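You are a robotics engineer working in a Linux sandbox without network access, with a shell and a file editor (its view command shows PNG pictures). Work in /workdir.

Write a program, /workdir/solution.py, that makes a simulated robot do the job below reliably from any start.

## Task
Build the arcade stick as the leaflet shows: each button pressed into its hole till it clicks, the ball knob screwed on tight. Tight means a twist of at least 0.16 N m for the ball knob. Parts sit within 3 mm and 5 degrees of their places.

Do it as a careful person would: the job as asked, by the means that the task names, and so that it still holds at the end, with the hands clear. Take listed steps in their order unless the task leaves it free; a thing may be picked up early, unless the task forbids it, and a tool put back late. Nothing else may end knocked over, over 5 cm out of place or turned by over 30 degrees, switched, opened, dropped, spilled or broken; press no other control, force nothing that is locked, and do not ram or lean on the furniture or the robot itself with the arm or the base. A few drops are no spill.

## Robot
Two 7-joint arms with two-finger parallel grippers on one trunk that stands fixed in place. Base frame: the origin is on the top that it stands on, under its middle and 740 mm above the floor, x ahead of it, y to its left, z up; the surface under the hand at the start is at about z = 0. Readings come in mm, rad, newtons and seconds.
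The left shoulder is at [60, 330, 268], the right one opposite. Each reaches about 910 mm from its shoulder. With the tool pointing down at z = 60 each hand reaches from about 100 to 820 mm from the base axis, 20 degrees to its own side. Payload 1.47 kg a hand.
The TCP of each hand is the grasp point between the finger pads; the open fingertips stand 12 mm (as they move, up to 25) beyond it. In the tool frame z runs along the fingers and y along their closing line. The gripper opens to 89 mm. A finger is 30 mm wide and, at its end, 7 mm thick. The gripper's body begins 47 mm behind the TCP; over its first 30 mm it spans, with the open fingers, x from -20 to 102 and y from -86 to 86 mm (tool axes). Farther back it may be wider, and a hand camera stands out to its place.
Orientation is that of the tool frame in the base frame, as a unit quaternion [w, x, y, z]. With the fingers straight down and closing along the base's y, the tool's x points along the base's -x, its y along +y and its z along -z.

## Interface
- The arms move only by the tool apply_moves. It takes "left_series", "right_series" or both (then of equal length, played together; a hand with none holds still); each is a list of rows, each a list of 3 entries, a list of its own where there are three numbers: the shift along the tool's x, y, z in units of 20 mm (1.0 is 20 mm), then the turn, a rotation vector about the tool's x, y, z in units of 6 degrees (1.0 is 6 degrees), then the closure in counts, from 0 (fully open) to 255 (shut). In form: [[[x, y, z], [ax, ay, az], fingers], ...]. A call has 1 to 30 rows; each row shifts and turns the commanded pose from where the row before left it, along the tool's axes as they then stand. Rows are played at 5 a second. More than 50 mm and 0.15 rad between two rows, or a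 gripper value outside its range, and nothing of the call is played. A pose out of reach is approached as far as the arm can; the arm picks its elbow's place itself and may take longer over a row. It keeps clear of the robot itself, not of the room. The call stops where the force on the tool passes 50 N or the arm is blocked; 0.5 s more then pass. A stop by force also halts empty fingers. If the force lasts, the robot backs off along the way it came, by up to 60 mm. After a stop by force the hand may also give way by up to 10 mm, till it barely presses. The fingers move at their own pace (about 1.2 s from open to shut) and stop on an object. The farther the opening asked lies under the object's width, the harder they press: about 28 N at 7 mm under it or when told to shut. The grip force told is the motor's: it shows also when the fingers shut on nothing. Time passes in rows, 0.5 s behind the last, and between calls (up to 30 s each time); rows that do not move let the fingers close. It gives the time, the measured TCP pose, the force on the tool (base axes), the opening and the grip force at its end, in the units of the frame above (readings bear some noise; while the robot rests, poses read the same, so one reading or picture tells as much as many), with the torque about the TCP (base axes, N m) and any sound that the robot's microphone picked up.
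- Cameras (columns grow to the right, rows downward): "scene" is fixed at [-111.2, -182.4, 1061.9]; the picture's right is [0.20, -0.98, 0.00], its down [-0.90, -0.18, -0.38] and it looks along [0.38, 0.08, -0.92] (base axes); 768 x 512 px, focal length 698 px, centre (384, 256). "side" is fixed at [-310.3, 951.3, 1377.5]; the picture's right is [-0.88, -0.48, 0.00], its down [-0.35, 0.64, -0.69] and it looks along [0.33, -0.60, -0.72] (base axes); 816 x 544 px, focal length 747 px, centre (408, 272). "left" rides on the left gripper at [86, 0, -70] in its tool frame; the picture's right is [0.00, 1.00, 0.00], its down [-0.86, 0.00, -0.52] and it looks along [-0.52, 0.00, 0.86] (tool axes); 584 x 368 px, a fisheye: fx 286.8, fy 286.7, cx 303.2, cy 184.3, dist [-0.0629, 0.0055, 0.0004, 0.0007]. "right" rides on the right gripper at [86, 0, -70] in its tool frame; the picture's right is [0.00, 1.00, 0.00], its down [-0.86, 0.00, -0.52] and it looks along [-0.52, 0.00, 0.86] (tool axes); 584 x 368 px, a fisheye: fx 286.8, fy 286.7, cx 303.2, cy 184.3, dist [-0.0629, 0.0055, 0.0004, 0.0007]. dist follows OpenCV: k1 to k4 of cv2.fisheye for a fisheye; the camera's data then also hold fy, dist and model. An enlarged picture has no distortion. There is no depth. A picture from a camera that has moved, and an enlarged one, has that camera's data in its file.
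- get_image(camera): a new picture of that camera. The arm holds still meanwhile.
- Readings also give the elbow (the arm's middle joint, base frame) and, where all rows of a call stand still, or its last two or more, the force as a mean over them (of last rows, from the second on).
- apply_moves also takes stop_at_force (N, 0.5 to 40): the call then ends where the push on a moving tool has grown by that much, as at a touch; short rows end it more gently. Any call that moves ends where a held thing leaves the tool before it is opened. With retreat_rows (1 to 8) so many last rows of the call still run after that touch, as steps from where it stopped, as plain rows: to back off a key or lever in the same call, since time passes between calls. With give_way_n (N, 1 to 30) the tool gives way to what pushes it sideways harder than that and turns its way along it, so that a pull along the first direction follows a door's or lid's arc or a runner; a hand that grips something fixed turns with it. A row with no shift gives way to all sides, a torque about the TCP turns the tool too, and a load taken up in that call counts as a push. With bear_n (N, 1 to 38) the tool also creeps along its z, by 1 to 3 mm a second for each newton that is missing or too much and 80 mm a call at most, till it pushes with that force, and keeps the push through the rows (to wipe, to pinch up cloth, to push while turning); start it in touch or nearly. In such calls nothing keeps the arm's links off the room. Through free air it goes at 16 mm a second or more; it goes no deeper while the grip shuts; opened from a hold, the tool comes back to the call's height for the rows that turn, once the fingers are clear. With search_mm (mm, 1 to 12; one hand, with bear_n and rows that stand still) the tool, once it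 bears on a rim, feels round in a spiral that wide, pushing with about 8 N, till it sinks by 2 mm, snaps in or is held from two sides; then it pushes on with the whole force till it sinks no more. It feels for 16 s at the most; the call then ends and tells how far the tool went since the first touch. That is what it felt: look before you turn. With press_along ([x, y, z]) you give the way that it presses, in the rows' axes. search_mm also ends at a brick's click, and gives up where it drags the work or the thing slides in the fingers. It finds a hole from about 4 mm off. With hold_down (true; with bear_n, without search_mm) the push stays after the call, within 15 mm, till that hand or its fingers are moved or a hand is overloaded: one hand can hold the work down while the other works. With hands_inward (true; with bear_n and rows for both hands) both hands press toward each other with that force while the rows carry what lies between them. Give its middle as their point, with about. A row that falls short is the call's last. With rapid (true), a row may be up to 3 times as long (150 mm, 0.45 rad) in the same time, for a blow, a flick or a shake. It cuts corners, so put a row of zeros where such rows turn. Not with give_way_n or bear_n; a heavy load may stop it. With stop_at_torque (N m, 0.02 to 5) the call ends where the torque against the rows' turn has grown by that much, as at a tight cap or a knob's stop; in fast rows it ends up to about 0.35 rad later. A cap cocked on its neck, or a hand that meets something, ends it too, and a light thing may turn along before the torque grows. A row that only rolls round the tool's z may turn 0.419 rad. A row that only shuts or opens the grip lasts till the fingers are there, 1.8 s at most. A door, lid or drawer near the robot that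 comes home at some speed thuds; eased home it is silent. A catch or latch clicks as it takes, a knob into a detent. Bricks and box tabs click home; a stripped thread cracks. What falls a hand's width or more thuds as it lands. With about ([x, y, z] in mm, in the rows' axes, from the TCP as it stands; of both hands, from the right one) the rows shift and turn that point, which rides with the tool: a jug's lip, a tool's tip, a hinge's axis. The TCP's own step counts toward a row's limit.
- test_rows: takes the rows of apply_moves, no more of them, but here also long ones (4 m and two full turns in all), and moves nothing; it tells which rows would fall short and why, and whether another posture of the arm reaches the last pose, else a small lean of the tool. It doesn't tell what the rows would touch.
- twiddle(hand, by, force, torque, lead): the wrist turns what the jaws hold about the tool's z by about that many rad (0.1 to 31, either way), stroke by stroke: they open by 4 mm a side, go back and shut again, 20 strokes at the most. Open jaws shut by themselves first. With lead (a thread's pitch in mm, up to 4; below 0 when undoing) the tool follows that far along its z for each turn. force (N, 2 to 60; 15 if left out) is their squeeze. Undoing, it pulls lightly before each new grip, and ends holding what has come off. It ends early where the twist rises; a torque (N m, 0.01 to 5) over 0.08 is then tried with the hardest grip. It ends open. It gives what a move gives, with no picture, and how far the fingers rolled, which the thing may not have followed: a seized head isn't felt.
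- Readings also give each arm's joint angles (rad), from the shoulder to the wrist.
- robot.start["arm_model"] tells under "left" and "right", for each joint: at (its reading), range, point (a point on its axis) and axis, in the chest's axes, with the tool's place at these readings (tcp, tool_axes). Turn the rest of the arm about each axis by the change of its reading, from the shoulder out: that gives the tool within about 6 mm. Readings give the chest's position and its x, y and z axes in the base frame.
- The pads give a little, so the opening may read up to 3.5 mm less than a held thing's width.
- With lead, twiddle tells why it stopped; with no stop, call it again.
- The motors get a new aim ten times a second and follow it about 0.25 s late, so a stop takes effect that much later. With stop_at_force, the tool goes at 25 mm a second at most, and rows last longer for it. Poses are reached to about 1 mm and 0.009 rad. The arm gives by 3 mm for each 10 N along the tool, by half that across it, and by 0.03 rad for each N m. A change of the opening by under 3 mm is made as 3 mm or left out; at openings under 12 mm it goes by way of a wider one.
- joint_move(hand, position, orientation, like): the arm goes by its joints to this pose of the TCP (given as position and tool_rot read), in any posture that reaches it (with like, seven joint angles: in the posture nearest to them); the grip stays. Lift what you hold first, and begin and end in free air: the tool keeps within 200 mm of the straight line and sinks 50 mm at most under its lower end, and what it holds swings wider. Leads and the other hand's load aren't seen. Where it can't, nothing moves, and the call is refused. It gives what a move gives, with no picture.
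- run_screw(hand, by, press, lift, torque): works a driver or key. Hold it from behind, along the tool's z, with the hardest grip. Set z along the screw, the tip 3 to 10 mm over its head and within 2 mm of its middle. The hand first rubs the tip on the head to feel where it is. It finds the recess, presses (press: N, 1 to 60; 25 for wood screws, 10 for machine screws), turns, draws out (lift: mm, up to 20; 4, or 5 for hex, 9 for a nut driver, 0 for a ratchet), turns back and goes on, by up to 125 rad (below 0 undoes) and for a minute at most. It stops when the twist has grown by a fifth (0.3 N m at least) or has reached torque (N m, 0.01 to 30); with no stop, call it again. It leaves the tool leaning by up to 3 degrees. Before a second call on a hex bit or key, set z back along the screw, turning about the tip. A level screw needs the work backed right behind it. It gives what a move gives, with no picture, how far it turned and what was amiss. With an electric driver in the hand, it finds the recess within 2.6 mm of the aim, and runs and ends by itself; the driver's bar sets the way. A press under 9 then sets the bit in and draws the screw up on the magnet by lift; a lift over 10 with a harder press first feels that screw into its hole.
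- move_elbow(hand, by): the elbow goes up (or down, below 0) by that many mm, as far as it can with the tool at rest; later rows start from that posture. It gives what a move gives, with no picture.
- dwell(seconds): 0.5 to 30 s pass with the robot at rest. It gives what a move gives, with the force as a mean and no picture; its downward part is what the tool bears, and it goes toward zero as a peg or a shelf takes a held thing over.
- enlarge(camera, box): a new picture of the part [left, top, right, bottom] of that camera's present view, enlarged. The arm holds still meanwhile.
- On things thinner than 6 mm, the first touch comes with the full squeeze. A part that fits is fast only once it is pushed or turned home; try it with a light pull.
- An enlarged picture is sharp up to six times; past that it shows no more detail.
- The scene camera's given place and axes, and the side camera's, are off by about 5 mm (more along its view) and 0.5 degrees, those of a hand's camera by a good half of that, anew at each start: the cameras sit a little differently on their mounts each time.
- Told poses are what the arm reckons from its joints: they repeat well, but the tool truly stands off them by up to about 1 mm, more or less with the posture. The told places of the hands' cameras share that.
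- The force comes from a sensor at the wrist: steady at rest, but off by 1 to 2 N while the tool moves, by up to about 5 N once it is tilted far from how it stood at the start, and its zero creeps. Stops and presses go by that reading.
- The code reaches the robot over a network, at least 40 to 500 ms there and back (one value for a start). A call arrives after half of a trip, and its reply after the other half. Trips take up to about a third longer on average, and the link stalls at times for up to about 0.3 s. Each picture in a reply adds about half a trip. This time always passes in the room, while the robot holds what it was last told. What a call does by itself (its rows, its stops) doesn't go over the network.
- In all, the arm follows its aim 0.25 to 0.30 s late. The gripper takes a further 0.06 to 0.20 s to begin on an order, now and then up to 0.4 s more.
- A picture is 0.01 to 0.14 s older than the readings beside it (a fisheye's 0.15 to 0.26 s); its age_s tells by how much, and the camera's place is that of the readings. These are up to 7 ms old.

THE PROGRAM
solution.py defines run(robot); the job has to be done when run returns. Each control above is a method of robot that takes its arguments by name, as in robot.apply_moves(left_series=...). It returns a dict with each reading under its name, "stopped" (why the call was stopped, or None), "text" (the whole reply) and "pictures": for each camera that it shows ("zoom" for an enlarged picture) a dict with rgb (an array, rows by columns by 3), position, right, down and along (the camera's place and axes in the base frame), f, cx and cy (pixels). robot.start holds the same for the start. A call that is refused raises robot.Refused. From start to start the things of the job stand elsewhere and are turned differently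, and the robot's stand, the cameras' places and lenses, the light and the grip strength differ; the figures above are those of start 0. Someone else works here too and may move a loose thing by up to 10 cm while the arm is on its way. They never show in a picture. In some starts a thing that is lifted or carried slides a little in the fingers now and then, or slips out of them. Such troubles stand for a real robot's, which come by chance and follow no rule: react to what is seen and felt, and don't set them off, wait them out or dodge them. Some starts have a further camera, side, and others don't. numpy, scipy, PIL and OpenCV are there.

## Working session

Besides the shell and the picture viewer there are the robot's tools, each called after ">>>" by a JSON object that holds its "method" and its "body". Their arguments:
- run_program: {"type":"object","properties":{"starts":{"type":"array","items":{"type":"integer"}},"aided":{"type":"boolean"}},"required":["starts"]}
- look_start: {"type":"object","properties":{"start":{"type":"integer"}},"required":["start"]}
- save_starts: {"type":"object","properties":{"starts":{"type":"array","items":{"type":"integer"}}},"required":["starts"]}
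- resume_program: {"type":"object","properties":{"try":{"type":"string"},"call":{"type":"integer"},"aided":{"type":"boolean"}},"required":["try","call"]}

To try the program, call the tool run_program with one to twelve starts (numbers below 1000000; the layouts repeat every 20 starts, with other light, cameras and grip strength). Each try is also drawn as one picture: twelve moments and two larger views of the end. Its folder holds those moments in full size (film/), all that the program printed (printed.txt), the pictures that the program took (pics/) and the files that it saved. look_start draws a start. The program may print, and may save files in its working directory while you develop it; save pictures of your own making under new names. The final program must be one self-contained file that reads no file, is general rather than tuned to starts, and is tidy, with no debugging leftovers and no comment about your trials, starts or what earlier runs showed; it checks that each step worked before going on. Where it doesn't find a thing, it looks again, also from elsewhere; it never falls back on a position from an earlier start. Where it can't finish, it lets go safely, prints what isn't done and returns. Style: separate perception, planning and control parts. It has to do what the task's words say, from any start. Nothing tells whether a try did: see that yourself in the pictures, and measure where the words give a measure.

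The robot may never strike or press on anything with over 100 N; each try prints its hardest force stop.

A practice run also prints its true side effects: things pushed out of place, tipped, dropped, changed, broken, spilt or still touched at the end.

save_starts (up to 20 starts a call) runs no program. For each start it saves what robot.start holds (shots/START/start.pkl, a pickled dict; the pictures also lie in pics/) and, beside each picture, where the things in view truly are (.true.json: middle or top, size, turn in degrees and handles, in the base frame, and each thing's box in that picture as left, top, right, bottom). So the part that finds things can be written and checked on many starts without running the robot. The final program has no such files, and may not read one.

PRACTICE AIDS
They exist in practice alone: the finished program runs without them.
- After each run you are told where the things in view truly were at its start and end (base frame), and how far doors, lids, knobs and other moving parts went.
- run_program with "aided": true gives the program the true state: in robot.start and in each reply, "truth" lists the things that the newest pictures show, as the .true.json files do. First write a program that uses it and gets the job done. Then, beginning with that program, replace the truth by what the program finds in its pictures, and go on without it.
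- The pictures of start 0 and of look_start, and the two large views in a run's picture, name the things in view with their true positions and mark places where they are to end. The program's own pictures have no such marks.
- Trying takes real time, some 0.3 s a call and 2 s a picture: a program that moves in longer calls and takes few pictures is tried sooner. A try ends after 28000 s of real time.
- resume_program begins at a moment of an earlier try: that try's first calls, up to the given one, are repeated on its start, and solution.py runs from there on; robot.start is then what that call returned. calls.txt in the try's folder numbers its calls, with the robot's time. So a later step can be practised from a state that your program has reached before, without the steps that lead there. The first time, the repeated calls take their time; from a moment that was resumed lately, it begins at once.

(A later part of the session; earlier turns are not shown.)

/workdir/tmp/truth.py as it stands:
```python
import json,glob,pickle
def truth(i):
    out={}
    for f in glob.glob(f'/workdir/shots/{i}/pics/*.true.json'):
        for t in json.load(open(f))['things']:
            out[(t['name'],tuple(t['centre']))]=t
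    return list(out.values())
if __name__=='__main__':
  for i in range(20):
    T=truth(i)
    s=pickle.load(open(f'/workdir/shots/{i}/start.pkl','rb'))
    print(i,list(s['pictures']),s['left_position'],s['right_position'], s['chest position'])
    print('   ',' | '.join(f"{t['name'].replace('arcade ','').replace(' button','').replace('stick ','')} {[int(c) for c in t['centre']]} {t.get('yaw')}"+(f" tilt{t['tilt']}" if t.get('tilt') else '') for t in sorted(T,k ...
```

```bash
cd /workdir; cat > lib0.py <<'E'
import numpy as np, cv2, pickle, time
from scipy.spatial.transform import Rotation as Rot
DOWN=np.array([[-1.,0,0],[0,1,0],[0,0,-1]])
def q2R(q): return Rot.from_quat([q[1],q[2],q[3],q[0]]).as_matrix()
def ori(yaw=0,pitch=0):
    return Rot.from_euler('z',yaw,degrees=True).as_matrix()@Rot.from_euler('y',pitch,degrees=True).as_matrix()@DOWN
class Bot:
    def __init__(s,robot):
        s.r=robot; s.last=robot.start; s.grip={'left':0,'right':0}
    def pose(s,h): return np.array(s.last[h+'_position'],float),q2R(s.last[h+'_tool_rot'])
    def call(s,name,**k):
        r=getattr(s.r,name)(**k)
        if 'left_position' in r: s.last=r
        return r
    def rows(s,h,wps,step=35,ang=0.14,grip=None):
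        p,R=s.pose(h); out=[]
        g=s.grip[h] if grip is None else grip; s.grip[h]=g
        for P,Q in wps:
            if Q is None: Q=R
            P=np.array(P,float)
            rv=Rot.from_matrix(R.T@Q).as_rotvec()
            n=int(max(1,np.ceil(np.linalg.norm(P-p)/step),np.ceil(np.linalg.norm(rv)/ang)))
            d=(P-p)/n
            for i in range(n):
                out.append([list(map(float,R.T@d/20)),list(map(float,np.degrees(rv/n)/6)),int(g)])
                R=R@Rot.from_rotvec(rv/n).as_matrix()
            p=P
        return out
    def go(s,h,P,Q=None,step=35,grip=None,show=True,**k):
        rows=s.rows(h,[(P,Q)],step,grip=grip)
        for i in range(0,len(rows),30):
            r=s.call('apply_moves',**{h+'_series':rows[i:i+30]},**k)
            if r['stopped']: break
        if show: s.show(h,r,P)
        return r
    def still(s,h,n=1,grip=None,**k):
        if grip is not None: s.grip[h]=grip
        r=s.call('apply_moves',**{h+'_series':[[[0,0,0],[0,0,0],int(s.grip[h])]]*n},**k)
        s.show(h,r); return r
    def show(s,h,r,P=None):
        extra=[l for l in r['text'].split('\n') if not l.startswith(('left_','right_','chest','time'))]
        print('t',r['time'],h,'aim',None if P is None else np.round(P,1),'at',r[h+'_position'],'F',r[h+'_force'],'T',r[h+'_torque'],'gap',r[h+'_finger_gap'],r[h+'_finger_force'],'stop',r['stopped'],extra, list(r['pictures']))
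    def look(s,h,target,dist,yaw=0,pitch=31):
        R=ori(yaw,pitch); along=R@np.array([-0.52,0,0.86]); along/=np.linalg.norm(along)
        cam=np.array(target)-along*dist
        return s.go(h,cam-R@np.array([86,0,-70.]),R)
def project(pic,P):
    P=np.atleast_2d(np.array(P,float))-pic['position']
    x,y,z=P@pic['right'],P@pic['down'],P@pic['along']
    if pic.get('model')=='fisheye':
        r=np.hypot(x,y); th=np.arctan2(r,z); k=pic['dist']
        td=th*(1+k[0]*th**2+k[1]*th**4+k[2]*th**6+k[3]*th**8)
        s=td/np.maximum(r,1e-9)
        return np.stack([pic['cx']+pic['f']*x*s,pic['cy']+pic['fy']*y*s],1)
    return np.stack([pic['cx']+pic['f']*x/z,pic['cy']+pic.get('fy',pic['f'])*y/z],1)
E
cat > tmp/e1.py <<'E'
def run(robot):
    b=Bot(robot)
    T={}
    for t in robot.start['truth']: T.setdefault(t['name'],[]).append(t)
    print(robot.start.keys())
    def zoom(h,P,half):
        pic=robot.get_image(camera=h)['pictures'][h]
        u,v=project(pic,P)[0]
        r=robot.enlarge(camera=h,box=[int(u-half*1.5),int(v-half),int(u+half*1.5),int(v+half)])
        z=r['pictures']['zoom']; print('zoom',u,v,half,{k:(x.shape if k=='rgb' else x) for k,x in z.items()}); print(r['text'][-300:])
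    b.look('right',[490,-357,170],330,0,-25)
    robot.get_image(camera='right')
    for box in ([100,20,500,300],[120,40,320,180],[290,40,490,180],[120,140,320,280],[290,140,490,280]):
        robot.enlarge(camera='right',box=box)
    b.look('right',[277,-340,20],280,0,31)
    zoom('right',[277,-340,20],100)
    b.look('left',[277,160,20],280,0,31)
    zoom('left',[277,160,20],100)
    b.look('left',[337,164,30],200,0,-15)
    zoom('left',[337,164,30],45)
    b.look('left',[238,247,16],200,0,-15)
    zoom('left',[238,247,16],32)
    b.look('left',[290,-10,70],220,0,-15)
    zoom('left',[290,-10,70],40)
    b.look('left',[282,-90,55],300,0,31)
    zoom('left',[282,-90,55],120)
    print(b.last.get('truth'))
E
cat lib0.py tmp/e1.py > solution.py
```

```text
(no output)
```

>>> {"method": "run_program", "body": {"starts": [0], "aided": true}}

```text
start 0: the program ran to its end; ended at 22 s after 25 calls; force stops 0; side effects: none; picture: runs/003_start0/film.png
truly, at the start (base frame, mm): shaft sleeve middle [337.0, 196.0, 33.0], turned -90.0 degrees; dust washer middle [337.0, 132.0, 29.0], turned -90.0 degrees; green arcade button middle [215.0, 191.0, 20.0], turned -90.0 degrees; red arcade button middle [215.0, 129.0, 20.0], turned -90.0 degrees; yellow arcade button middle [238.0, 247.0, 16.0], turned -34.0 degrees; blue arcade button middle [273.0, 129.0, 20.0], turned -90.0 degrees; yellow arcade button middle [215.0, -309.0, 20.0], turned -90.0 degrees; blue arcade button middle [284.0, -464.0, 16.0], turned 23.0 degrees; red arcade button middle [273.0, -309.0, 20.0], turned -90.0 degrees; green arcade button middle [226.0, -421.0, 16.0], turned 84.0 degrees; ball knob middle [337.0, -340.0, 37.0], turned -90.0 degrees; arcade stick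 leaflet middle [517.0, -357.0, 133.0], turned -91.0 degrees; teal t-shirt middle [530.0, 34.0, 46.0], its own corners (two of the hem, then the upper outer ends) [[629.0, -9.0, 2.0], [597.0, 10.0, 2.0], [627.0, 73.0, 31.0], [626.0, 60.0, 4.0]], the middle of its top edge [472.0, 55.0, 79.0], 13% lying open; sleeve holder middle [277.0, 160.0, 16.0], turned -90.0 degrees; ball holder middle [277.0, -340.0, 14.0], turned -90.0 degrees; arcade stick case middle [282.0, -90.0, 45.0], turned -90.0 degrees
truly, at the end (base frame, mm): shaft sleeve middle [337.0, 196.0, 33.0], turned -90.0 degrees; dust washer middle [337.0, 132.0, 29.0], turned -90.0 degrees; green arcade button middle [215.0, 191.0, 20.0], turned -90.0 degrees; red arcade button middle [215.0, 129.0, 20.0], turned -90.0 degrees; yellow arcade button middle [238.0, 247.0, 16.0], turned -34.0 degrees; blue arcade button middle [273.0, 129.0, 20.0], turned -90.0 degrees; yellow arcade button middle [215.0, -309.0, 20.0], turned -90.0 degrees; blue arcade button middle [284.0, -464.0, 16.0], turned 23.0 degrees; red arcade button middle [273.0, -309.0, 20.0], turned -90.0 degrees; green arcade button middle [226.0, -421.0, 16.0], turned 84.0 degrees; ball knob middle [337.0, -340.0, 37.0], turned -90.0 degrees; ball holder middle [277.0, -340.0, 14.0], turned -90.0 degrees; arcade stick case middle [282.0, -90.0, 45.0], turned -90.0 degrees; arcade stick leaflet middle [517.0, -357.0, 133.0], turned -91.0 degrees; teal t-shirt middle [530.0, 34.0, 46.0], its own corners (two of the hem, then the upper outer ends) [[629.0, -9.0, 2.0], [597.0, 10.0, 2.0], [627.0, 73.0, 31.0], [626.0, 60.0, 4.0]], the middle of its top edge [472.0, 55.0, 79.0], 13% lying open; sleeve holder middle [277.0, 160.0, 16.0], turned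 -90.0 degrees
has an f, cx and cy of its own
[{'name': 'shaft sleeve', 'centre': [337.0, 196.0, 33.0], 'size': [14.0, 13.0, 27.0], 'yaw': -90.0, 'tilt': 0, 'foot_top_z': [20.0, 47.0]}, {'name': 'dust washer', 'centre': [337.0, 132.0, 29.0], 'size': [38.0, 36.0, 2.0], 'yaw': -90.0, 'tilt': 0, 'foot_top_z': [28.0, 30.0]}, {'name': 'green arcade button', 'centre': [215.0, 191.0, 20.0], 'size': [33.0, 33.0, 32.0], 'yaw': -90.0, 'tilt': 0, 'foot_top_z': [4.0, 36.0]}, {'name': 'red arcade button', 'centre': [215.0, 129.0, 20.0], 'size': [33.0, 33.0, 32.0], 'yaw': -90.0, 'tilt': 0, 'foot_top_z': [4.0, 36.0]}, {'name': 'yellow arcade button', 'centre': [238.0, 247.0, 16.0], 'size': [33.0, 33.0, 32.0], 'yaw': -34.0, 'tilt': 0, 'foot_top_z': [0.0, 32.0]}, {'name': 'blue arcade button', 'centre': [273.0, 129.0, 20.0], 'size': [33.0, 33.0, 32.0], 'yaw': -90.0, 'tilt': 0, 'foot_top_z': [4.0, 36.0]}, {'name': 'yellow arcade button', 'centre': [215.0, -309.0, 20.0], 'size': [33.0, 33.0, 32.0], 'yaw': -90.0, 'tilt': 0, 'foot_top_z': [4.0, 36.0]}, {'name': 'blue arcade button', 'centre': [284.0, -464.0, 16.0], 'size': [33.0, 33.0, 32.0], 'yaw': 23.0, 'tilt': 0, 'foot_top_z': [0.0, 32.0]}, {'name': 'red arcade button', 'centre': [273.0, -309.0, 20.0], 'size': [33.0, 33.0, 32.0], 'yaw': -90.0, 'tilt': 0, 'foot_top_z': [4.0, 36.0]}, {'name': 'green arcade button', 'centre': [226.0, -421.0, 16.0], 'size': [33.0, 33.0, 32.0], 'yaw': 84.0, 'tilt': 0, 'foot_top_z': [0.0, 32.0]}, {'name': 'ball knob', 'centre': [337.0, -340.0, 37.0], 'size': [35.0, 35.0, 33.0], 'yaw': -90.0, 'tilt': 0, 'foot_top_z': [20.0, 53.0]}, {'name': 'ball holder', 'centre': [277.0, -340.0, 14.0], 'size': [130.0, 190.0, 27.0], 'yaw': -90.0, 'tilt': 0, 'foot_top_z': [0.0, 27.0]}, {'name': 'arcade stick case', 'centre': [282.0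, -90.0, 45.0], 'size': [300.0, 210.0, 89.0], 'yaw': -90.0, 'tilt': 0, 'foot_top_z': [0.0, 89.0]}, {'name': 'arcade stick leaflet', 'centre': [517.0, -357.0, 133.0], 'size': [420.0, 193.0, 265.0], 'yaw': -91.0, 'tilt': 0, 'foot_top_z': [0.0, 265.0]}, {'name': 'teal t-shirt', 'centre': [530.0, 34.0, 46.0], 'corners': [[485.0, 151.0, 10.0], [443.0, -52.0, 68.0], [626.0, -68.0, 15.0], [611.0, 129.0, 5.0]], 'top_z': 141.0, 'own_corners': [[629.0, -9.0, 2.0], [597.0, 10.0, 2.0], [627.0, 73.0, 31.0], [626.0, 60.0, 4.0]], 'lies_open': 0.13, 'neck': [472.0, 55.0, 79.0]}, {'name': 'sleeve holder', 'centre': [277.0, 160.0, 16.0], 'size': [130.0, 190.0, 32.0], 'yaw': -90.0, 'tilt': 0, 'foot_top_z': [0.0, 32.0]}]
```

```bash
cd /workdir; ls runs/003_start0 runs/003_start0/pics | tr '\n' ' '; cut -c1-420 runs/003_start0/printed.txt | head -24; cat runs/003_start0/calls.txt | cut -c1-150 | head -30
```

```text
runs/003_start0: calls.txt film film.png pics printed.txt solution.py  runs/003_start0/pics: 000_left.json 000_left.png 000_right.json 000_right.png 000_scene.json 000_scene.png 000_side.json 000_side.png 002_right.json 002_right.png 003_zoom.json 003_zoom.png 004_zoom.json 004_zoom.png 005_zoom.json 005_zoom.png 006_zoom.json 006_zoom.png 007_zoom.json 007_zoom.png 010_right.json 010_right.png 011_zoom.json 011_zoom.png 013_left.json 013_left.png 014_zoom.json 014_zoom.png 017_left.json 017_left.png 018_zoom.json 018_zoom.png 020_left.json 020_left.png 021_zoom.json 021_zoom.png 024_left.json 024_left.png 025_zoom.json 025_zoom.png 027_left.json 027_left.png 028_zoom.json 028_zoom.png dict_keys(['stopped', 'text', 'time', 'left_position', 'left_tool_rot', 'left_force', 'left_torque', 'left_finger_gap', 'left_finger_force', 'left_joint angles', 'left_elbow', 'right_position',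 'right_tool_rot', 'right_force', 'right_torque', 'right_finger_gap', 'right_finger_force', 'right_joint angles', 'right_elbow', 'chest position', 'chest axes', 'truth', 'pictures', 'arm_model'])
t 1.6 right aim [ 323.4 -357.   326.7] at [323.1, -357.3, 327.3] F [-0.2, 0.2, -0.3] T [-0.02, -0.04, -0.02] gap 88.8 0.1 stop None ["right joints allow a turn about the tool's z of: [6.283, -1.222]"] []
t 6.2 right aim [ 313.9 -340.   195.7] at [314.2, -339.0, 194.6] F [0.2, -0.2, 0.1] T [0.02, 0.03, 0.0] gap 88.8 0.0 stop None ["right joints allow a turn about the tool's z of: [6.109, -1.396]"] []
zoom 302.0982518175229 183.96767947207476 100 {'position': array([ 276.8, -340. ,  298.5]), 'right': array([0.0016, 1.    , 0.0042]), 'down': array([ 1.    , -0.0015,  0.0021]), 'along': array([ 0.0021,  0.0042, -1.    ]), 'f': 466.0, 'cx': 294.9, 'cy': 294.7, 'age_s': 0.211, 'rgb': (584, 584, 3)}
1.62 times; it has an f, cx and cy of its own
t 8.6 left aim [313.9 160.  195.7] at [313.5, 160.7, 196.4] F [0.0, 0.2, 0.0] T [-0.03, 0.0, 0.02] gap 88.8 0.2 stop None ["left joints allow a turn about the tool's z of: [0.175, -5.76]"] []
zoom 303.00138529413766 184.78143674801746 100 {'position': array([276.5, 159.7, 300.9]), 'right': array([ 0.001 ,  1.    , -0.0013]), 'down': array([ 1.   , -0.001, -0.   ]), 'along': array([-0.    , -0.0013, -1.    ]), 'f': 466.5, 'cx': 292.3, 'cy': 292.5, 'age_s': 0.161, 'rgb': (584, 584, 3)}
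1.63 times; it has an f, cx and cy of its own
t 11.4 left aim [293.9 164.  123.2] at [293.6, 163.8, 123.0] F [-0.3, 0.4, -0.1] T [-0.05, -0.03, 0.0] gap 88.8 0.0 stop None ["left joints allow a turn about the tool's z of: [1.396, -5.236]"] []
zoom 302.75611342533756 185.33866472167927 45 {'position': array([192.6, 163.2, 168.1]), 'right': array([-0.003 ,  1.    ,  0.0046]), 'down': array([ 0.694 , -0.0012,  0.72  ]), 'along': array([ 0.72  ,  0.0053, -0.694 ]), 'f': 1200.7, 'cx': 295.1, 'cy': 288.6, 'age_s': 0.176, 'rgb': (584, 584, 3)}
4.19 times; it has an f, cx and cy of its own
t 14.5 left aim [194.9 247.  109.2] at [220.4, 224.8, 113.5] F [0.2, -0.3, 0.3] T [0.04, 0.03, 0.01] gap 88.8 0.1 stop None ['left hand out of reach, approached as far as the arm can: row 4 (row 4: joint 2, 4 at its end (1 is at the shoulder); short by 33.0 mm and 0.0 rad)', "left joints allow a turn about the tool's z of: [1.396, -4.538]"] []
zoom 337.52210858394994 152.85866376999664 32 {'position': array([119.8, 224.4, 159.4]), 'right': array([-0.0015,  1.    ,  0.0019]), 'down': array([ 6.968e-01, -3.000e-04,  7.173e-01]), 'along': array([ 0.7173,  0.0024, -0.6968]), 'f': 1660.8, 'cx': 84.1, 'cy': 489.2, 'age_s': 0.169, 'rgb': (584, 584, 3)}
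5.79 times; it has an f, cx and cy of its own
t 18.2 left aim [232.5 -10.  177. ] at [233.2, -8.4, 176.3] F [0.1, 0.3, -0.1] T [-0.04, 0.02, -0.01] gap 88.8 0.1 stop None ["left joints allow a turn about the tool's z of: [2.094, -4.538]"] []
zoom 301.2652766195607 185.24835324083483 40 {'position': array([132.4,  -8.6, 222. ]), 'right': array([-2.e-04,  1.e+00,  5.e-04]), 'down': array([ 6.966e-01, -2.000e-04,  7.175e-01]), 'along': array([ 7.175e-01,  4.000e-04, -6.966e-01]), 'f': 1360.1, 'cx': 302.7, 'cy': 288.2, 'age_s': 0.193, 'rgb': (584, 584, 3)}
4.74 times; it has an f, cx and cy of its own
t 21.0 left aim [318.8 -90.  250.7] at [318.4, -90.1, 250.5] F [0.2, 0.3, -0.6] T [-0.04, 0.07, 0.03] gap 88.8 0.1 stop None ["left joints allow a turn about the tool's z of: [1.571, -4.887]"] []
zoom 303.90945139693997 184.0244619371913 120 {'position': array([280.2, -89.5, 354.9]), 'right': array([ 0.0013,  1.    , -0.0041]), 'down': array([ 1.    , -0.0013,  0.0076]), 'along': array([ 0.0076, -0.0041, -1.    ]), 'f': 352.7, 'cx': 292.4, 'cy': 292.4, 'age_s': 0.184, 'rgb': (584, 584, 3)}
1.23 times; it has an f, cx and cy of its own
[{'name': 'shaft sleeve', 'centre': [337.0, 196.0, 33.0], 'size': [14.0, 13.0, 27.0], 'yaw': -90.0, 'tilt': 0, 'foot_top_z': [20.0, 47.0]}, {'name': 'dust washer', 'centre': [337.0, 132.0, 29.0], 'size': [38.0, 36.0, 2.0], 'yaw': -90.0, 'tilt': 0, 'foot_top_z': [28.0, 30.0]}, {'name': 'green arcade button', 'centre': [215.0, 191.0, 20.0], 'size': [33.0, 33.0, 32.0], 'yaw': -90.0, 'tilt': 0, 'foot_top_z': [4.0, 36.0]}
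1 1.6 s apply_moves
2 2.0 s get_image
3 2.4 s enlarge
4 2.8 s enlarge
5 3.2 s enlarge
6 3.5 s enlarge
7 4.0 s enlarge
8 6.2 s apply_moves
9 6.5 s get_image
10 6.9 s enlarge
11 8.6 s apply_moves
12 8.9 s get_image
13 9.3 s enlarge
14 11.4 s apply_moves
15 11.6 s get_image
16 12.0 s enlarge
17 14.5 s apply_moves
18 14.8 s get_image
19 15.2 s enlarge
20 18.2 s apply_moves
21 18.5 s get_image
22 18.9 s enlarge
23 21.0 s apply_moves
24 21.3 s get_image
25 21.7 s enlarge
```

```bash
cd /workdir; cat > tmp/mont.py <<'E'
import sys,cv2,numpy as np
def mont(out,files,cols=3,w=None):
    ims=[cv2.imread(f) if isinstance(f,str) else f for f in files]
    if w: ims=[cv2.resize(i,(w,int(i.shape[0]*w/i.shape[1])),interpolation=cv2.INTER_AREA if w<i.shape[1] else cv2.INTER_CUBIC) for i in ims]
    H=max(i.shape[0] for i in ims); W=max(i.shape[1] for i in ims)
    rows=(len(ims)+cols-1)//cols
    M=np.zeros((rows*H,cols*W,3),np.uint8)
    for k,i in enumerate(ims):
        M[k//cols*H:k//cols*H+i.shape[0],k%cols*W:k%cols*W+i.shape[1]]=i
    cv2.imwrite(out,M)
if __name__=='__main__':
    mont(sys.argv[1],sys.argv[4:],int(sys.argv[2]),int(sys.argv[3]) or None)
E
P=runs/003_start0/pics; python3 - <<'E'
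import cv2,sys
sys.path.insert(0,'/workdir/tmp')
from mont import mont
P='/workdir/runs/003_start0/pics/'
mont('/workdir/tmp/m1.png',[cv2.rotate(cv2.imread(P+f'{i:03d}_zoom.png'),cv2.ROTATE_180) for i in (7,6,5,4)],2,700)
mont('/workdir/tmp/m2.png',[P+f'{i:03d}_zoom.png' for i in (11,14,18,21,25,28)],3)
E
```

```text
(no output)
```

View /workdir/tmp/m1.png

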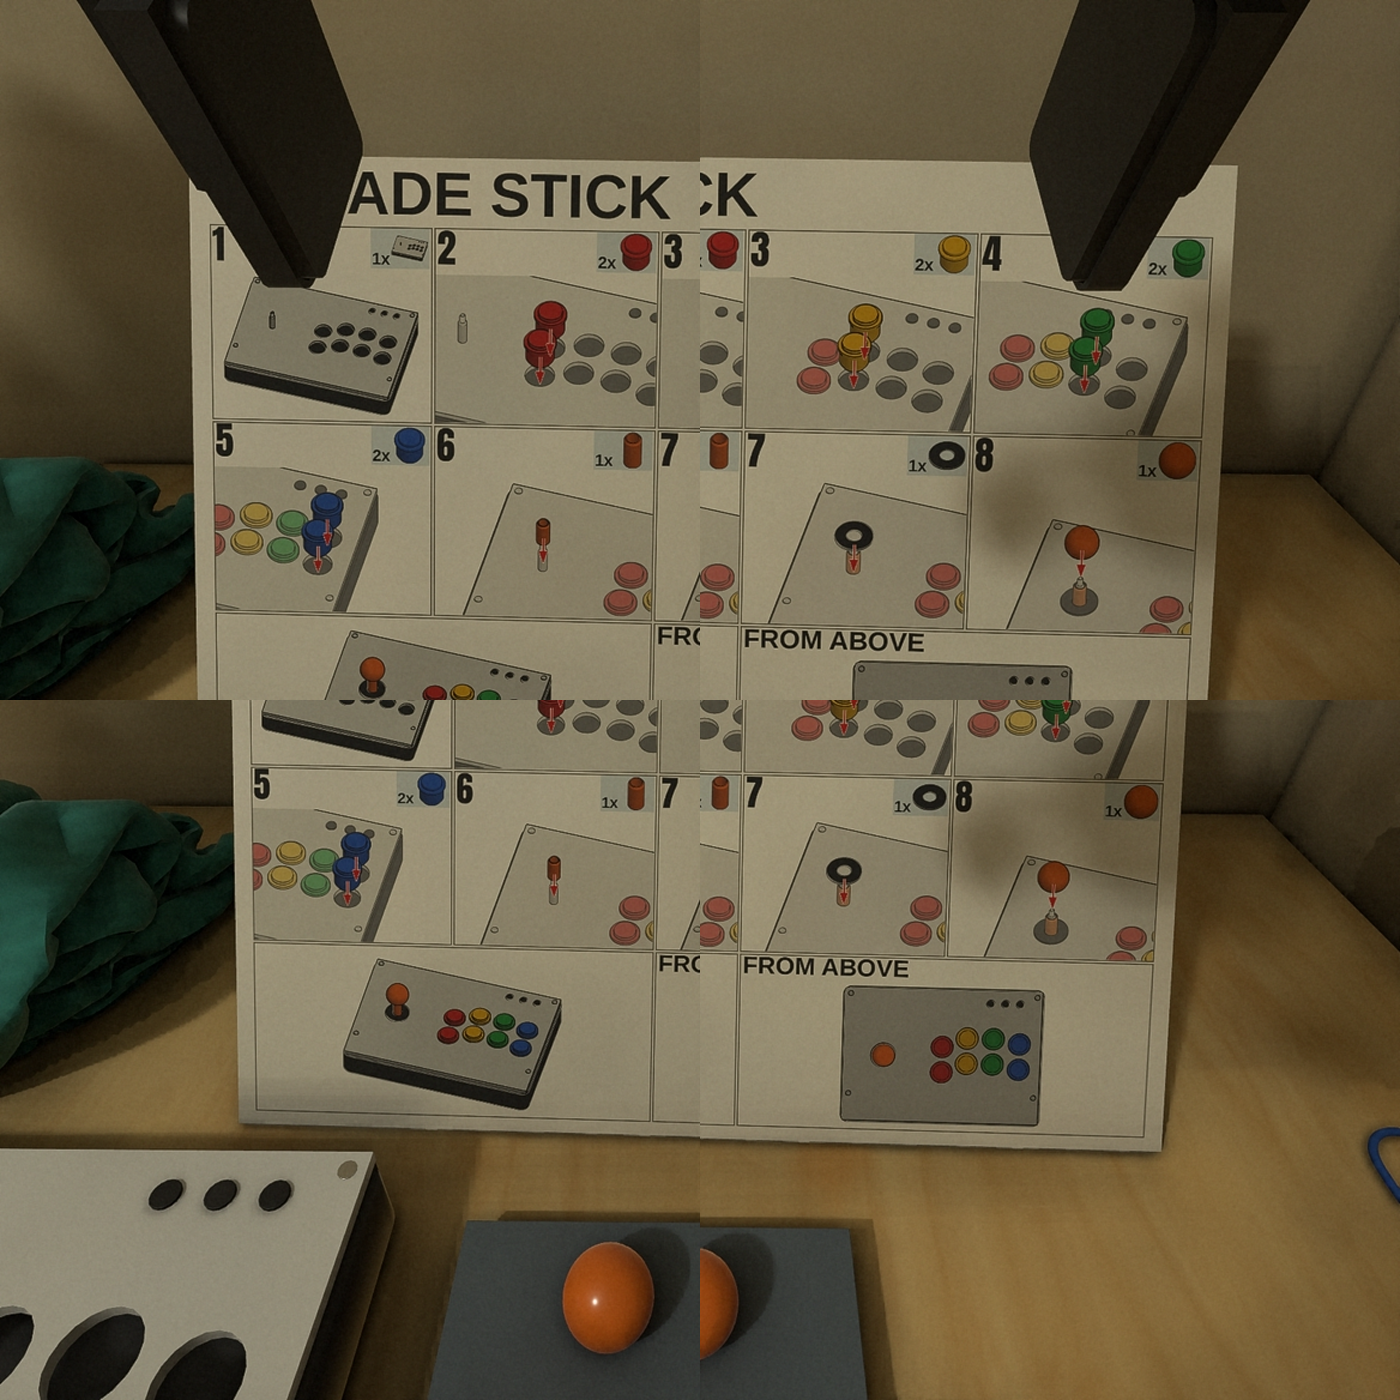

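View /workdir/tmp/m2.png

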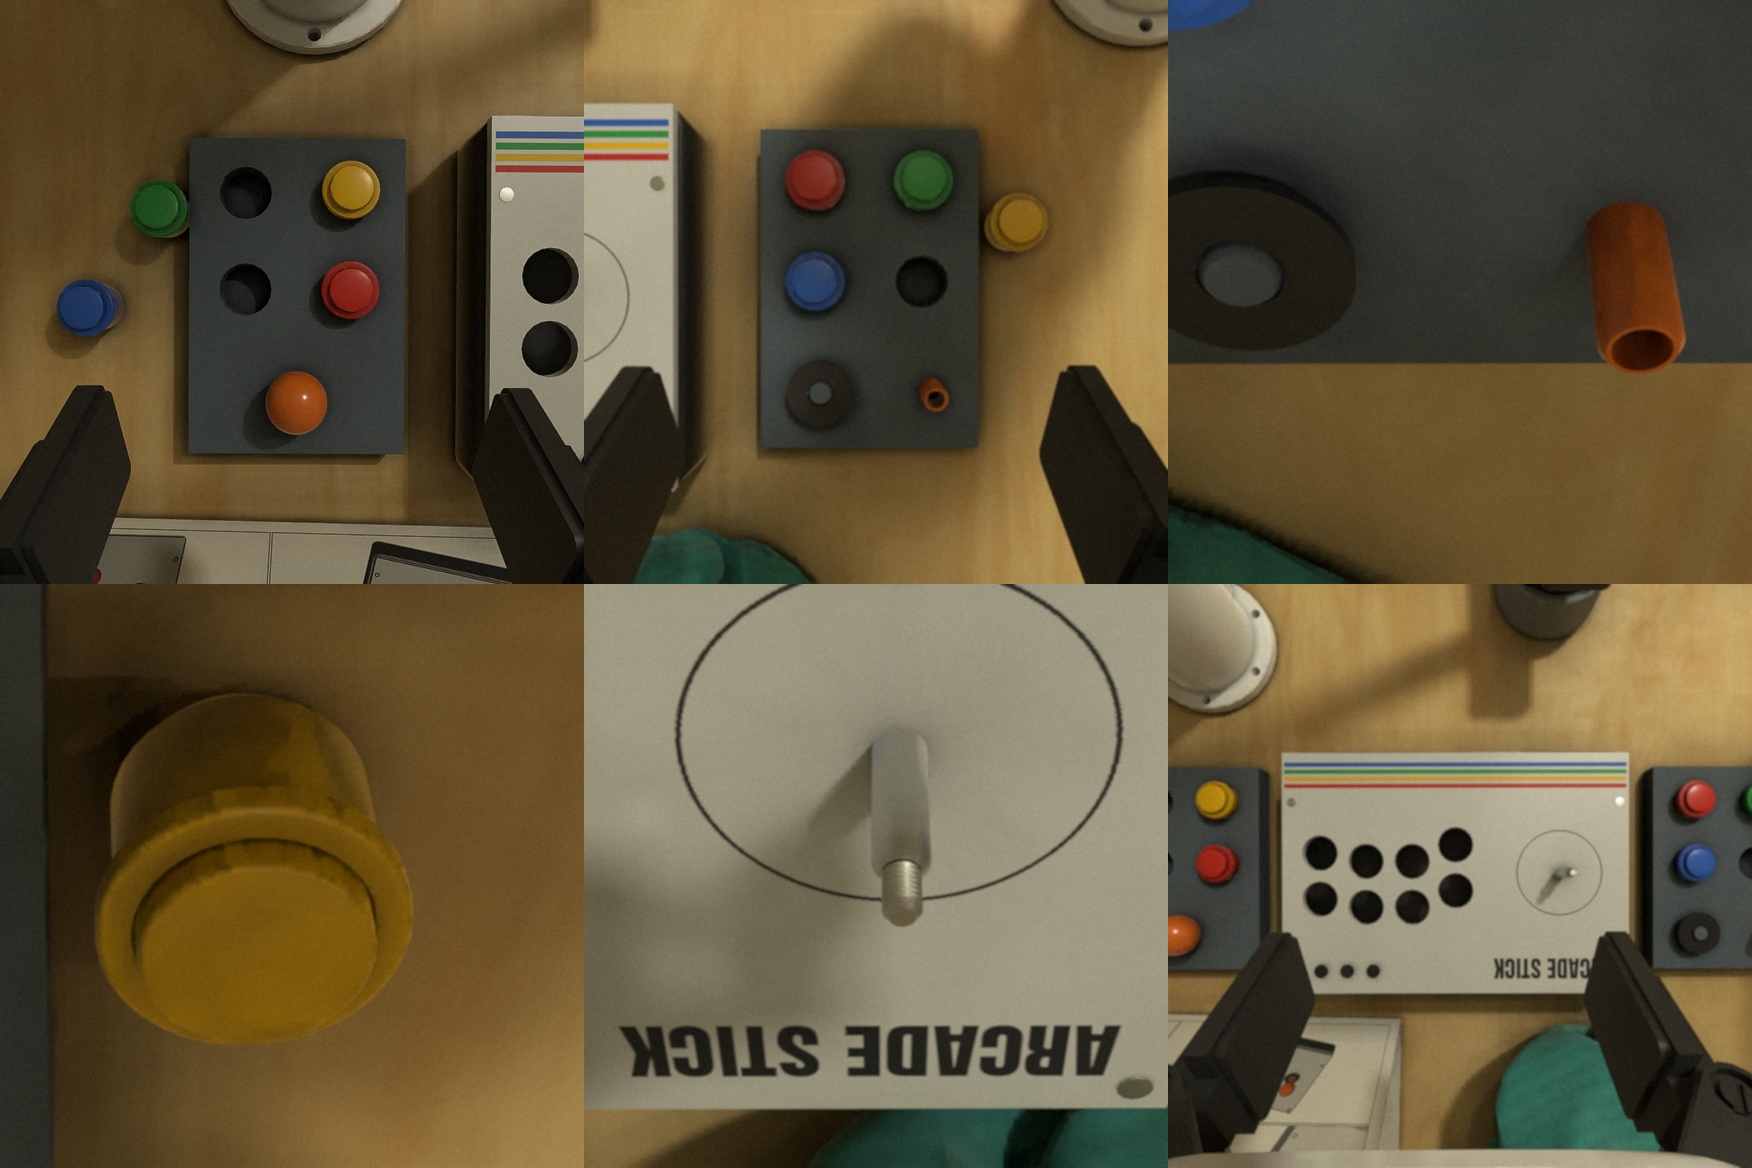

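```bash
cd /workdir
cat > tmp/e2.py <<'E'
def run(robot):
    b=Bot(robot)
    def zoomat(h,pts,m=1.15):
        p,R=b.pose(h)
        pic=dict(robot.start['pictures'][h]); 
        p0,R0=np.array(robot.start[h+'_position']),q2R(robot.start[h+'_tool_rot'])
        M=R@R0.T
        pic['position']=p+M@(pic['position']-p0)
        for k in('right','down','along'): pic[k]=M@pic[k]
        uv=project(pic,pts); c=(uv.max(0)+uv.min(0))/2; half=max((uv.max(0)-uv.min(0)).max()/2*m,25)
        box=[int(max(0,c[0]-half)),int(max(0,c[1]-half)),int(min(584,c[0]+half)),int(min(368,c[1]+half))]
        r=robot.enlarge(camera=h,box=box); z=r['pictures']['zoom']
        print('zoom',box,z['f'],z['cx'],z['cy'],z['rgb'].shape, r['right_joint angles'])
    H=np.array([[x,y,52] for x in(235,335) for y in(-75,-232)])
    h='right'
    b.go('left',[330,250,300],ori(30))
    for yaw in (0,-60,-120,-180,-240):
        b.go(h,[285,-150,190],ori(yaw)); zoomat(h,H,1.0)
    for yaw,pitch,d in ((-90,31,220),(0,31,220),(0,-10,200)):
        b.look(h,[285,-150,52],d,yaw,pitch); zoomat(h,H,1.0)
    b.go(h,[285,-150,150],ori(-90))
    for g in (50,100,150,200,230,255): b.still(h,1,g)
    for x,y,z0 in ((330,-110,65),(245,-340,40),(215,-309,45),(350,-450,10)):
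        b.go(h,[b.pose(h)[0][0],b.pose(h)[0][1],130],ori(-90))
        b.go(h,[x,y,130],ori(-90))
        b.go(h,[x,y,z0+25],ori(-90))
        b.go(h,[x,y,z0+25-22],ori(-90),step=1,stop_at_force=3)
        b.still(h,3)
        b.go(h,b.pose(h)[0]+[0,0,-2],None,step=1); b.still(h,3)
    b.go(h,[350,-450,130],ori(-90),grip=0)
    b.look(h,[284,-464,16],160,-90,-25); zoomat(h,np.array([284,-464,16])+np.array([[-25,-25,-16],[25,25,16],[-25,25,16],[25,-25,-16]]))
    b.look(h,[284,-464,16],160,-45,-25); zoomat(h,np.array([284,-464,16])+np.array([[-25,-25,-16],[25,25,16],[-25,25,16],[25,-25,-16]]))
E
cat lib0.py tmp/e2.py > solution.py
```

```text
(no output)
```

>>> {"method": "run_program", "body": {"starts": [0]}}

```text
start 0: the program crashed; ended at 5 s after 3 calls; force stops 0; side effects: none; picture: runs/004_start0/film.png
truly, at the start (base frame, mm): shaft sleeve middle [337.0, 196.0, 33.0], turned -90.0 degrees; dust washer middle [337.0, 132.0, 29.0], turned -90.0 degrees; green arcade button middle [215.0, 191.0, 20.0], turned -90.0 degrees; red arcade button middle [215.0, 129.0, 20.0], turned -90.0 degrees; yellow arcade button middle [238.0, 247.0, 16.0], turned -34.0 degrees; blue arcade button middle [273.0, 129.0, 20.0], turned -90.0 degrees; yellow arcade button middle [215.0, -309.0, 20.0], turned -90.0 degrees; blue arcade button middle [284.0, -464.0, 16.0], turned 23.0 degrees; red arcade button middle [273.0, -309.0, 20.0], turned -90.0 degrees; green arcade button middle [226.0, -421.0, 16.0], turned 84.0 degrees; ball knob middle [337.0, -340.0, 37.0], turned -90.0 degrees; arcade stick leaflet middle [517.0, -357.0, 133.0], turned -91.0 degrees; teal t-shirt middle [530.0, 34.0, 46.0], its own corners (two of the hem, then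 the upper outer ends) [[629.0, -9.0, 2.0], [597.0, 10.0, 2.0], [627.0, 73.0, 31.0], [626.0, 60.0, 4.0]], the middle of its top edge [472.0, 55.0, 79.0], 13% lying open; sleeve holder middle [277.0, 160.0, 16.0], turned -90.0 degrees; ball holder middle [277.0, -340.0, 14.0], turned -90.0 degrees; arcade stick case middle [282.0, -90.0, 45.0], turned -90.0 degrees
truly, at the end (base frame, mm): shaft sleeve middle [337.0, 196.0, 33.0], turned -90.0 degrees; dust washer middle [337.0, 132.0, 29.0], turned -90.0 degrees; green arcade button middle [215.0, 191.0, 20.0], turned -90.0 degrees; red arcade button middle [215.0, 129.0, 20.0], turned -90.0 degrees; yellow arcade button middle [238.0, 247.0, 16.0], turned -34.0 degrees; blue arcade button middle [273.0, 129.0, 20.0], turned -90.0 degrees; yellow arcade button middle [215.0, -309.0, 20.0], turned -90.0 degrees; blue arcade button middle [284.0, -464.0, 16.0], turned 23.0 degrees; red arcade button middle [273.0, -309.0, 20.0], turned -90.0 degrees; green arcade button middle [226.0, -421.0, 16.0], turned 84.0 degrees; ball knob middle [337.0, -340.0, 37.0], turned -90.0 degrees; arcade stick case middle [282.0, -90.0, 45.0], turned -90.0 degrees; ball holder middle [277.0, -340.0, 14.0], turned -90.0 degrees; sleeve holder middle [277.0, 160.0, 16.0], turned -90.0 degrees; arcade stick leaflet middle [517.0, -357.0, 133.0], turned -91.0 degrees; teal t-shirt middle [530.0, 34.0, 46.0], its own corners (two of the hem, then the upper outer ends) [[629.0, -9.0, 2.0], [597.0, 10.0, 2.0], [627.0, 73.0, 31.0], [626.0, 60.0, 4.0]], the middle of its top edge [472.0, 55.0, 79.0], 13% lying open
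t 1.9 left aim [330 250 300] at [329.8, 250.3, 299.5] F [0.0, 0.0, -0.4] T [0.01, 0.0, 0.0] gap 88.8 0.1 stop None ["left joints allow a turn about the tool's z of: [2.269, -6.283]"] []
t 4.0 right aim [ 285 -150  190] at [284.7, -149.9, 189.5] F [0.1, 0.2, 0.0] T [-0.03, 0.0, 0.0] gap 88.8 0.1 stop None ["right joints allow a turn about the tool's z of: [6.283, -1.745]"] []
Traceback (most recent call last):
  File "solution.py", line 73, in run
    b.go(h,[285,-150,190],ori(yaw)); zoomat(h,H,1.0)
                                     ~~~~~~^^^^^^^^^
  File "solution.py", line 68, in zoomat
    print('zoom',box,z['f'],z['cx'],z['cy'],z['rgb'].shape, r['right_joint angles'])
                                                            ~^^^^^^^^^^^^^^^^^^^^^^
KeyError: 'right_joint angles'
```

```bash
cd /workdir; sed -i "s/, r\['right_joint angles'\])/, b.last['right_joint angles'], list(r))/" tmp/e2.py; cat lib0.py tmp/e2.py > solution.py
```

```text
(no output)
```

>>> {"method": "run_program", "body": {"starts": [0], "aided": true}}

```text
start 0: the program ran to its end; ended at 90 s after 57 calls; force stops 0; side effects: none; picture: runs/005_start0/film.png
truly, at the start (base frame, mm): shaft sleeve middle [337.0, 196.0, 33.0], turned -90.0 degrees; dust washer middle [337.0, 132.0, 29.0], turned -90.0 degrees; green arcade button middle [215.0, 191.0, 20.0], turned -90.0 degrees; red arcade button middle [215.0, 129.0, 20.0], turned -90.0 degrees; yellow arcade button middle [238.0, 247.0, 16.0], turned -34.0 degrees; blue arcade button middle [273.0, 129.0, 20.0], turned -90.0 degrees; yellow arcade button middle [215.0, -309.0, 20.0], turned -90.0 degrees; blue arcade button middle [284.0, -464.0, 16.0], turned 23.0 degrees; red arcade button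 middle [273.0, -309.0, 20.0], turned -90.0 degrees; green arcade button middle [226.0, -421.0, 16.0], turned 84.0 degrees; ball knob middle [337.0, -340.0, 37.0], turned -90.0 degrees; arcade stick leaflet middle [517.0, -357.0, 133.0], turned -91.0 degrees; teal t-shirt middle [530.0, 34.0, 46.0], its own corners (two of the hem, then the upper outer ends) [[629.0, -9.0, 2.0], [597.0, 10.0, 2.0], [627.0, 73.0, 31.0], [626.0, 60.0, 4.0]], the middle of its top edge [472.0, 55.0, 79.0], 13% lying open; sleeve holder middle [277.0, 160.0, 16.0], turned -90.0 degrees; ball holder middle [277.0, -340.0, 14.0], turned -90.0 degrees; arcade stick case middle [282.0, -90.0, 45.0], turned -90.0 degrees
truly, at the end (base frame, mm): shaft sleeve middle [337.0, 196.0, 33.0], turned -90.0 degrees; dust washer middle [337.0, 132.0, 29.0], turned -90.0 degrees; green arcade button middle [215.0, 191.0, 20.0], turned -90.0 degrees; red arcade button middle [215.0, 129.0, 20.0], turned -90.0 degrees; yellow arcade button middle [238.0, 247.0, 16.0], turned -34.0 degrees; blue arcade button middle [273.0, 129.0, 20.0], turned -90.0 degrees; yellow arcade button middle [215.0, -309.0, 20.0], turned -90.0 degrees; blue arcade button middle [284.0, -464.0, 16.0], turned 23.0 degrees; red arcade button middle [273.0, -309.0, 20.0], turned -90.0 degrees; green arcade button middle [226.0, -421.0, 16.0], turned 84.0 degrees; ball knob middle [337.0, -340.0, 37.0], turned -90.0 degrees; ball holder middle [277.0, -340.0, 14.0], turned -90.0 degrees; blue jack plug middle [217.0, -673.0, 7.0], turned 94.0 degrees; arcade stick leaflet middle [517.0, -357.0, 133.0], turned -91.0 degrees; blue lead middle [344.0, -695.0, 3.0]; blue jack plug middle [217.0, -717.0, 7.0], turned -94.0 degrees
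ap 0.0 23.0 stop None ["right joints allow a turn about the tool's z of: [4.887, -2.094]"] []
t 76.6 right aim [ 350 -450   35] at [350.4, -449.1, 35.3] F [0.4, 0.1, 0.1] T [-0.01, 0.05, 0.0] gap 0.0 22.7 stop None ["right joints allow a turn about the tool's z of: [4.014, -1.92]"] []
t 80.0 right aim [ 350 -450   13] at [350.9, -449.0, 24.6] F [0.0, 0.0, 0.6] T [0.01, 0.03, 0.0] gap 0.0 22.6 stop stopped in row 13 (right hand): the force on the tool changed by as much as was asked; the commanded pose now lies on the row's line, as far along as the tool got ["right joints allow a turn about the tool's z of: [4.014, -1.92]", "stopped in row 13 (right hand): the force on the tool changed by as much as was asked; the commanded pose now lies on the row's line, as far along as the tool got"] []
t 81.3 right aim None at [350.9, -449.0, 24.6] F [0.0, 0.0, 0.3] T [0.01, 0.0, 0.0] gap 0.0 22.4 stop None ["right joints allow a turn about the tool's z of: [4.014, -1.92]"] []
t 82.5 right aim [ 350.9 -449.    22.6] at [351.0, -449.0, 24.5] F [-1.1, 0.0, 5.3] T [0.05, 0.07, 0.01] gap 0.0 22.9 stop None ["right joints allow a turn about the tool's z of: [4.014, -1.92]"] []
t 83.9 right aim None at [351.0, -449.0, 24.5] F [-1.2, -0.1, 5.3] T [0.07, 0.07, 0.01] gap 0.0 22.5 stop None ["right joints allow a turn about the tool's z of: [4.014, -1.92]"] []
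t 85.6 right aim [ 350 -450  130] at [349.4, -450.6, 128.3] F [0.2, 0.3, -0.1] T [-0.04, 0.03, 0.0] gap 82.1 0.1 stop None ["right joints allow a turn about the tool's z of: [4.887, -2.094]"] []
t 87.2 right aim [ 284.  -438.6   78. ] at [283.4, -439.1, 78.7] F [0.2, -0.2, 0.3] T [0.06, 0.02, 0.0] gap 88.8 0.0 stop None ["right joints allow a turn about the tool's z of: [3.84, -2.269]"] []
zoom [242, 120, 368, 245] 1276.8 282.9 300.4 (584, 584, 3) [1.049, -1.447, -1.234, 2.962, -1.499, 1.843, -0.719] ['stopped', 'text', '4.45 times; it has an f, cx and cy of its own', 'truth', 'pictures']
t 89.1 right aim [ 266.1 -446.1   78. ] at [274.4, -442.6, 77.9] F [0.0, 0.0, 0.3] T [0.02, 0.01, 0.0] gap 88.8 0.0 stop None ["right hand out of reach, approached as far as the arm can: row 4 (row 4: the arm would meet the robot's body; short by 2.0 mm and 0.087 rad)", "right joints allow a turn about the tool's z of: [4.363, -1.571]"] []
zoom [241, 114, 379, 252] 1150.4 261.8 297.7 (584, 584, 3) [0.614, -1.496, -1.199, 3.161, -1.623, 1.583, -1.36] ['stopped', 'text', '4.01 times; it has an f, cx and cy of its own', 'truth', 'pictures']
```

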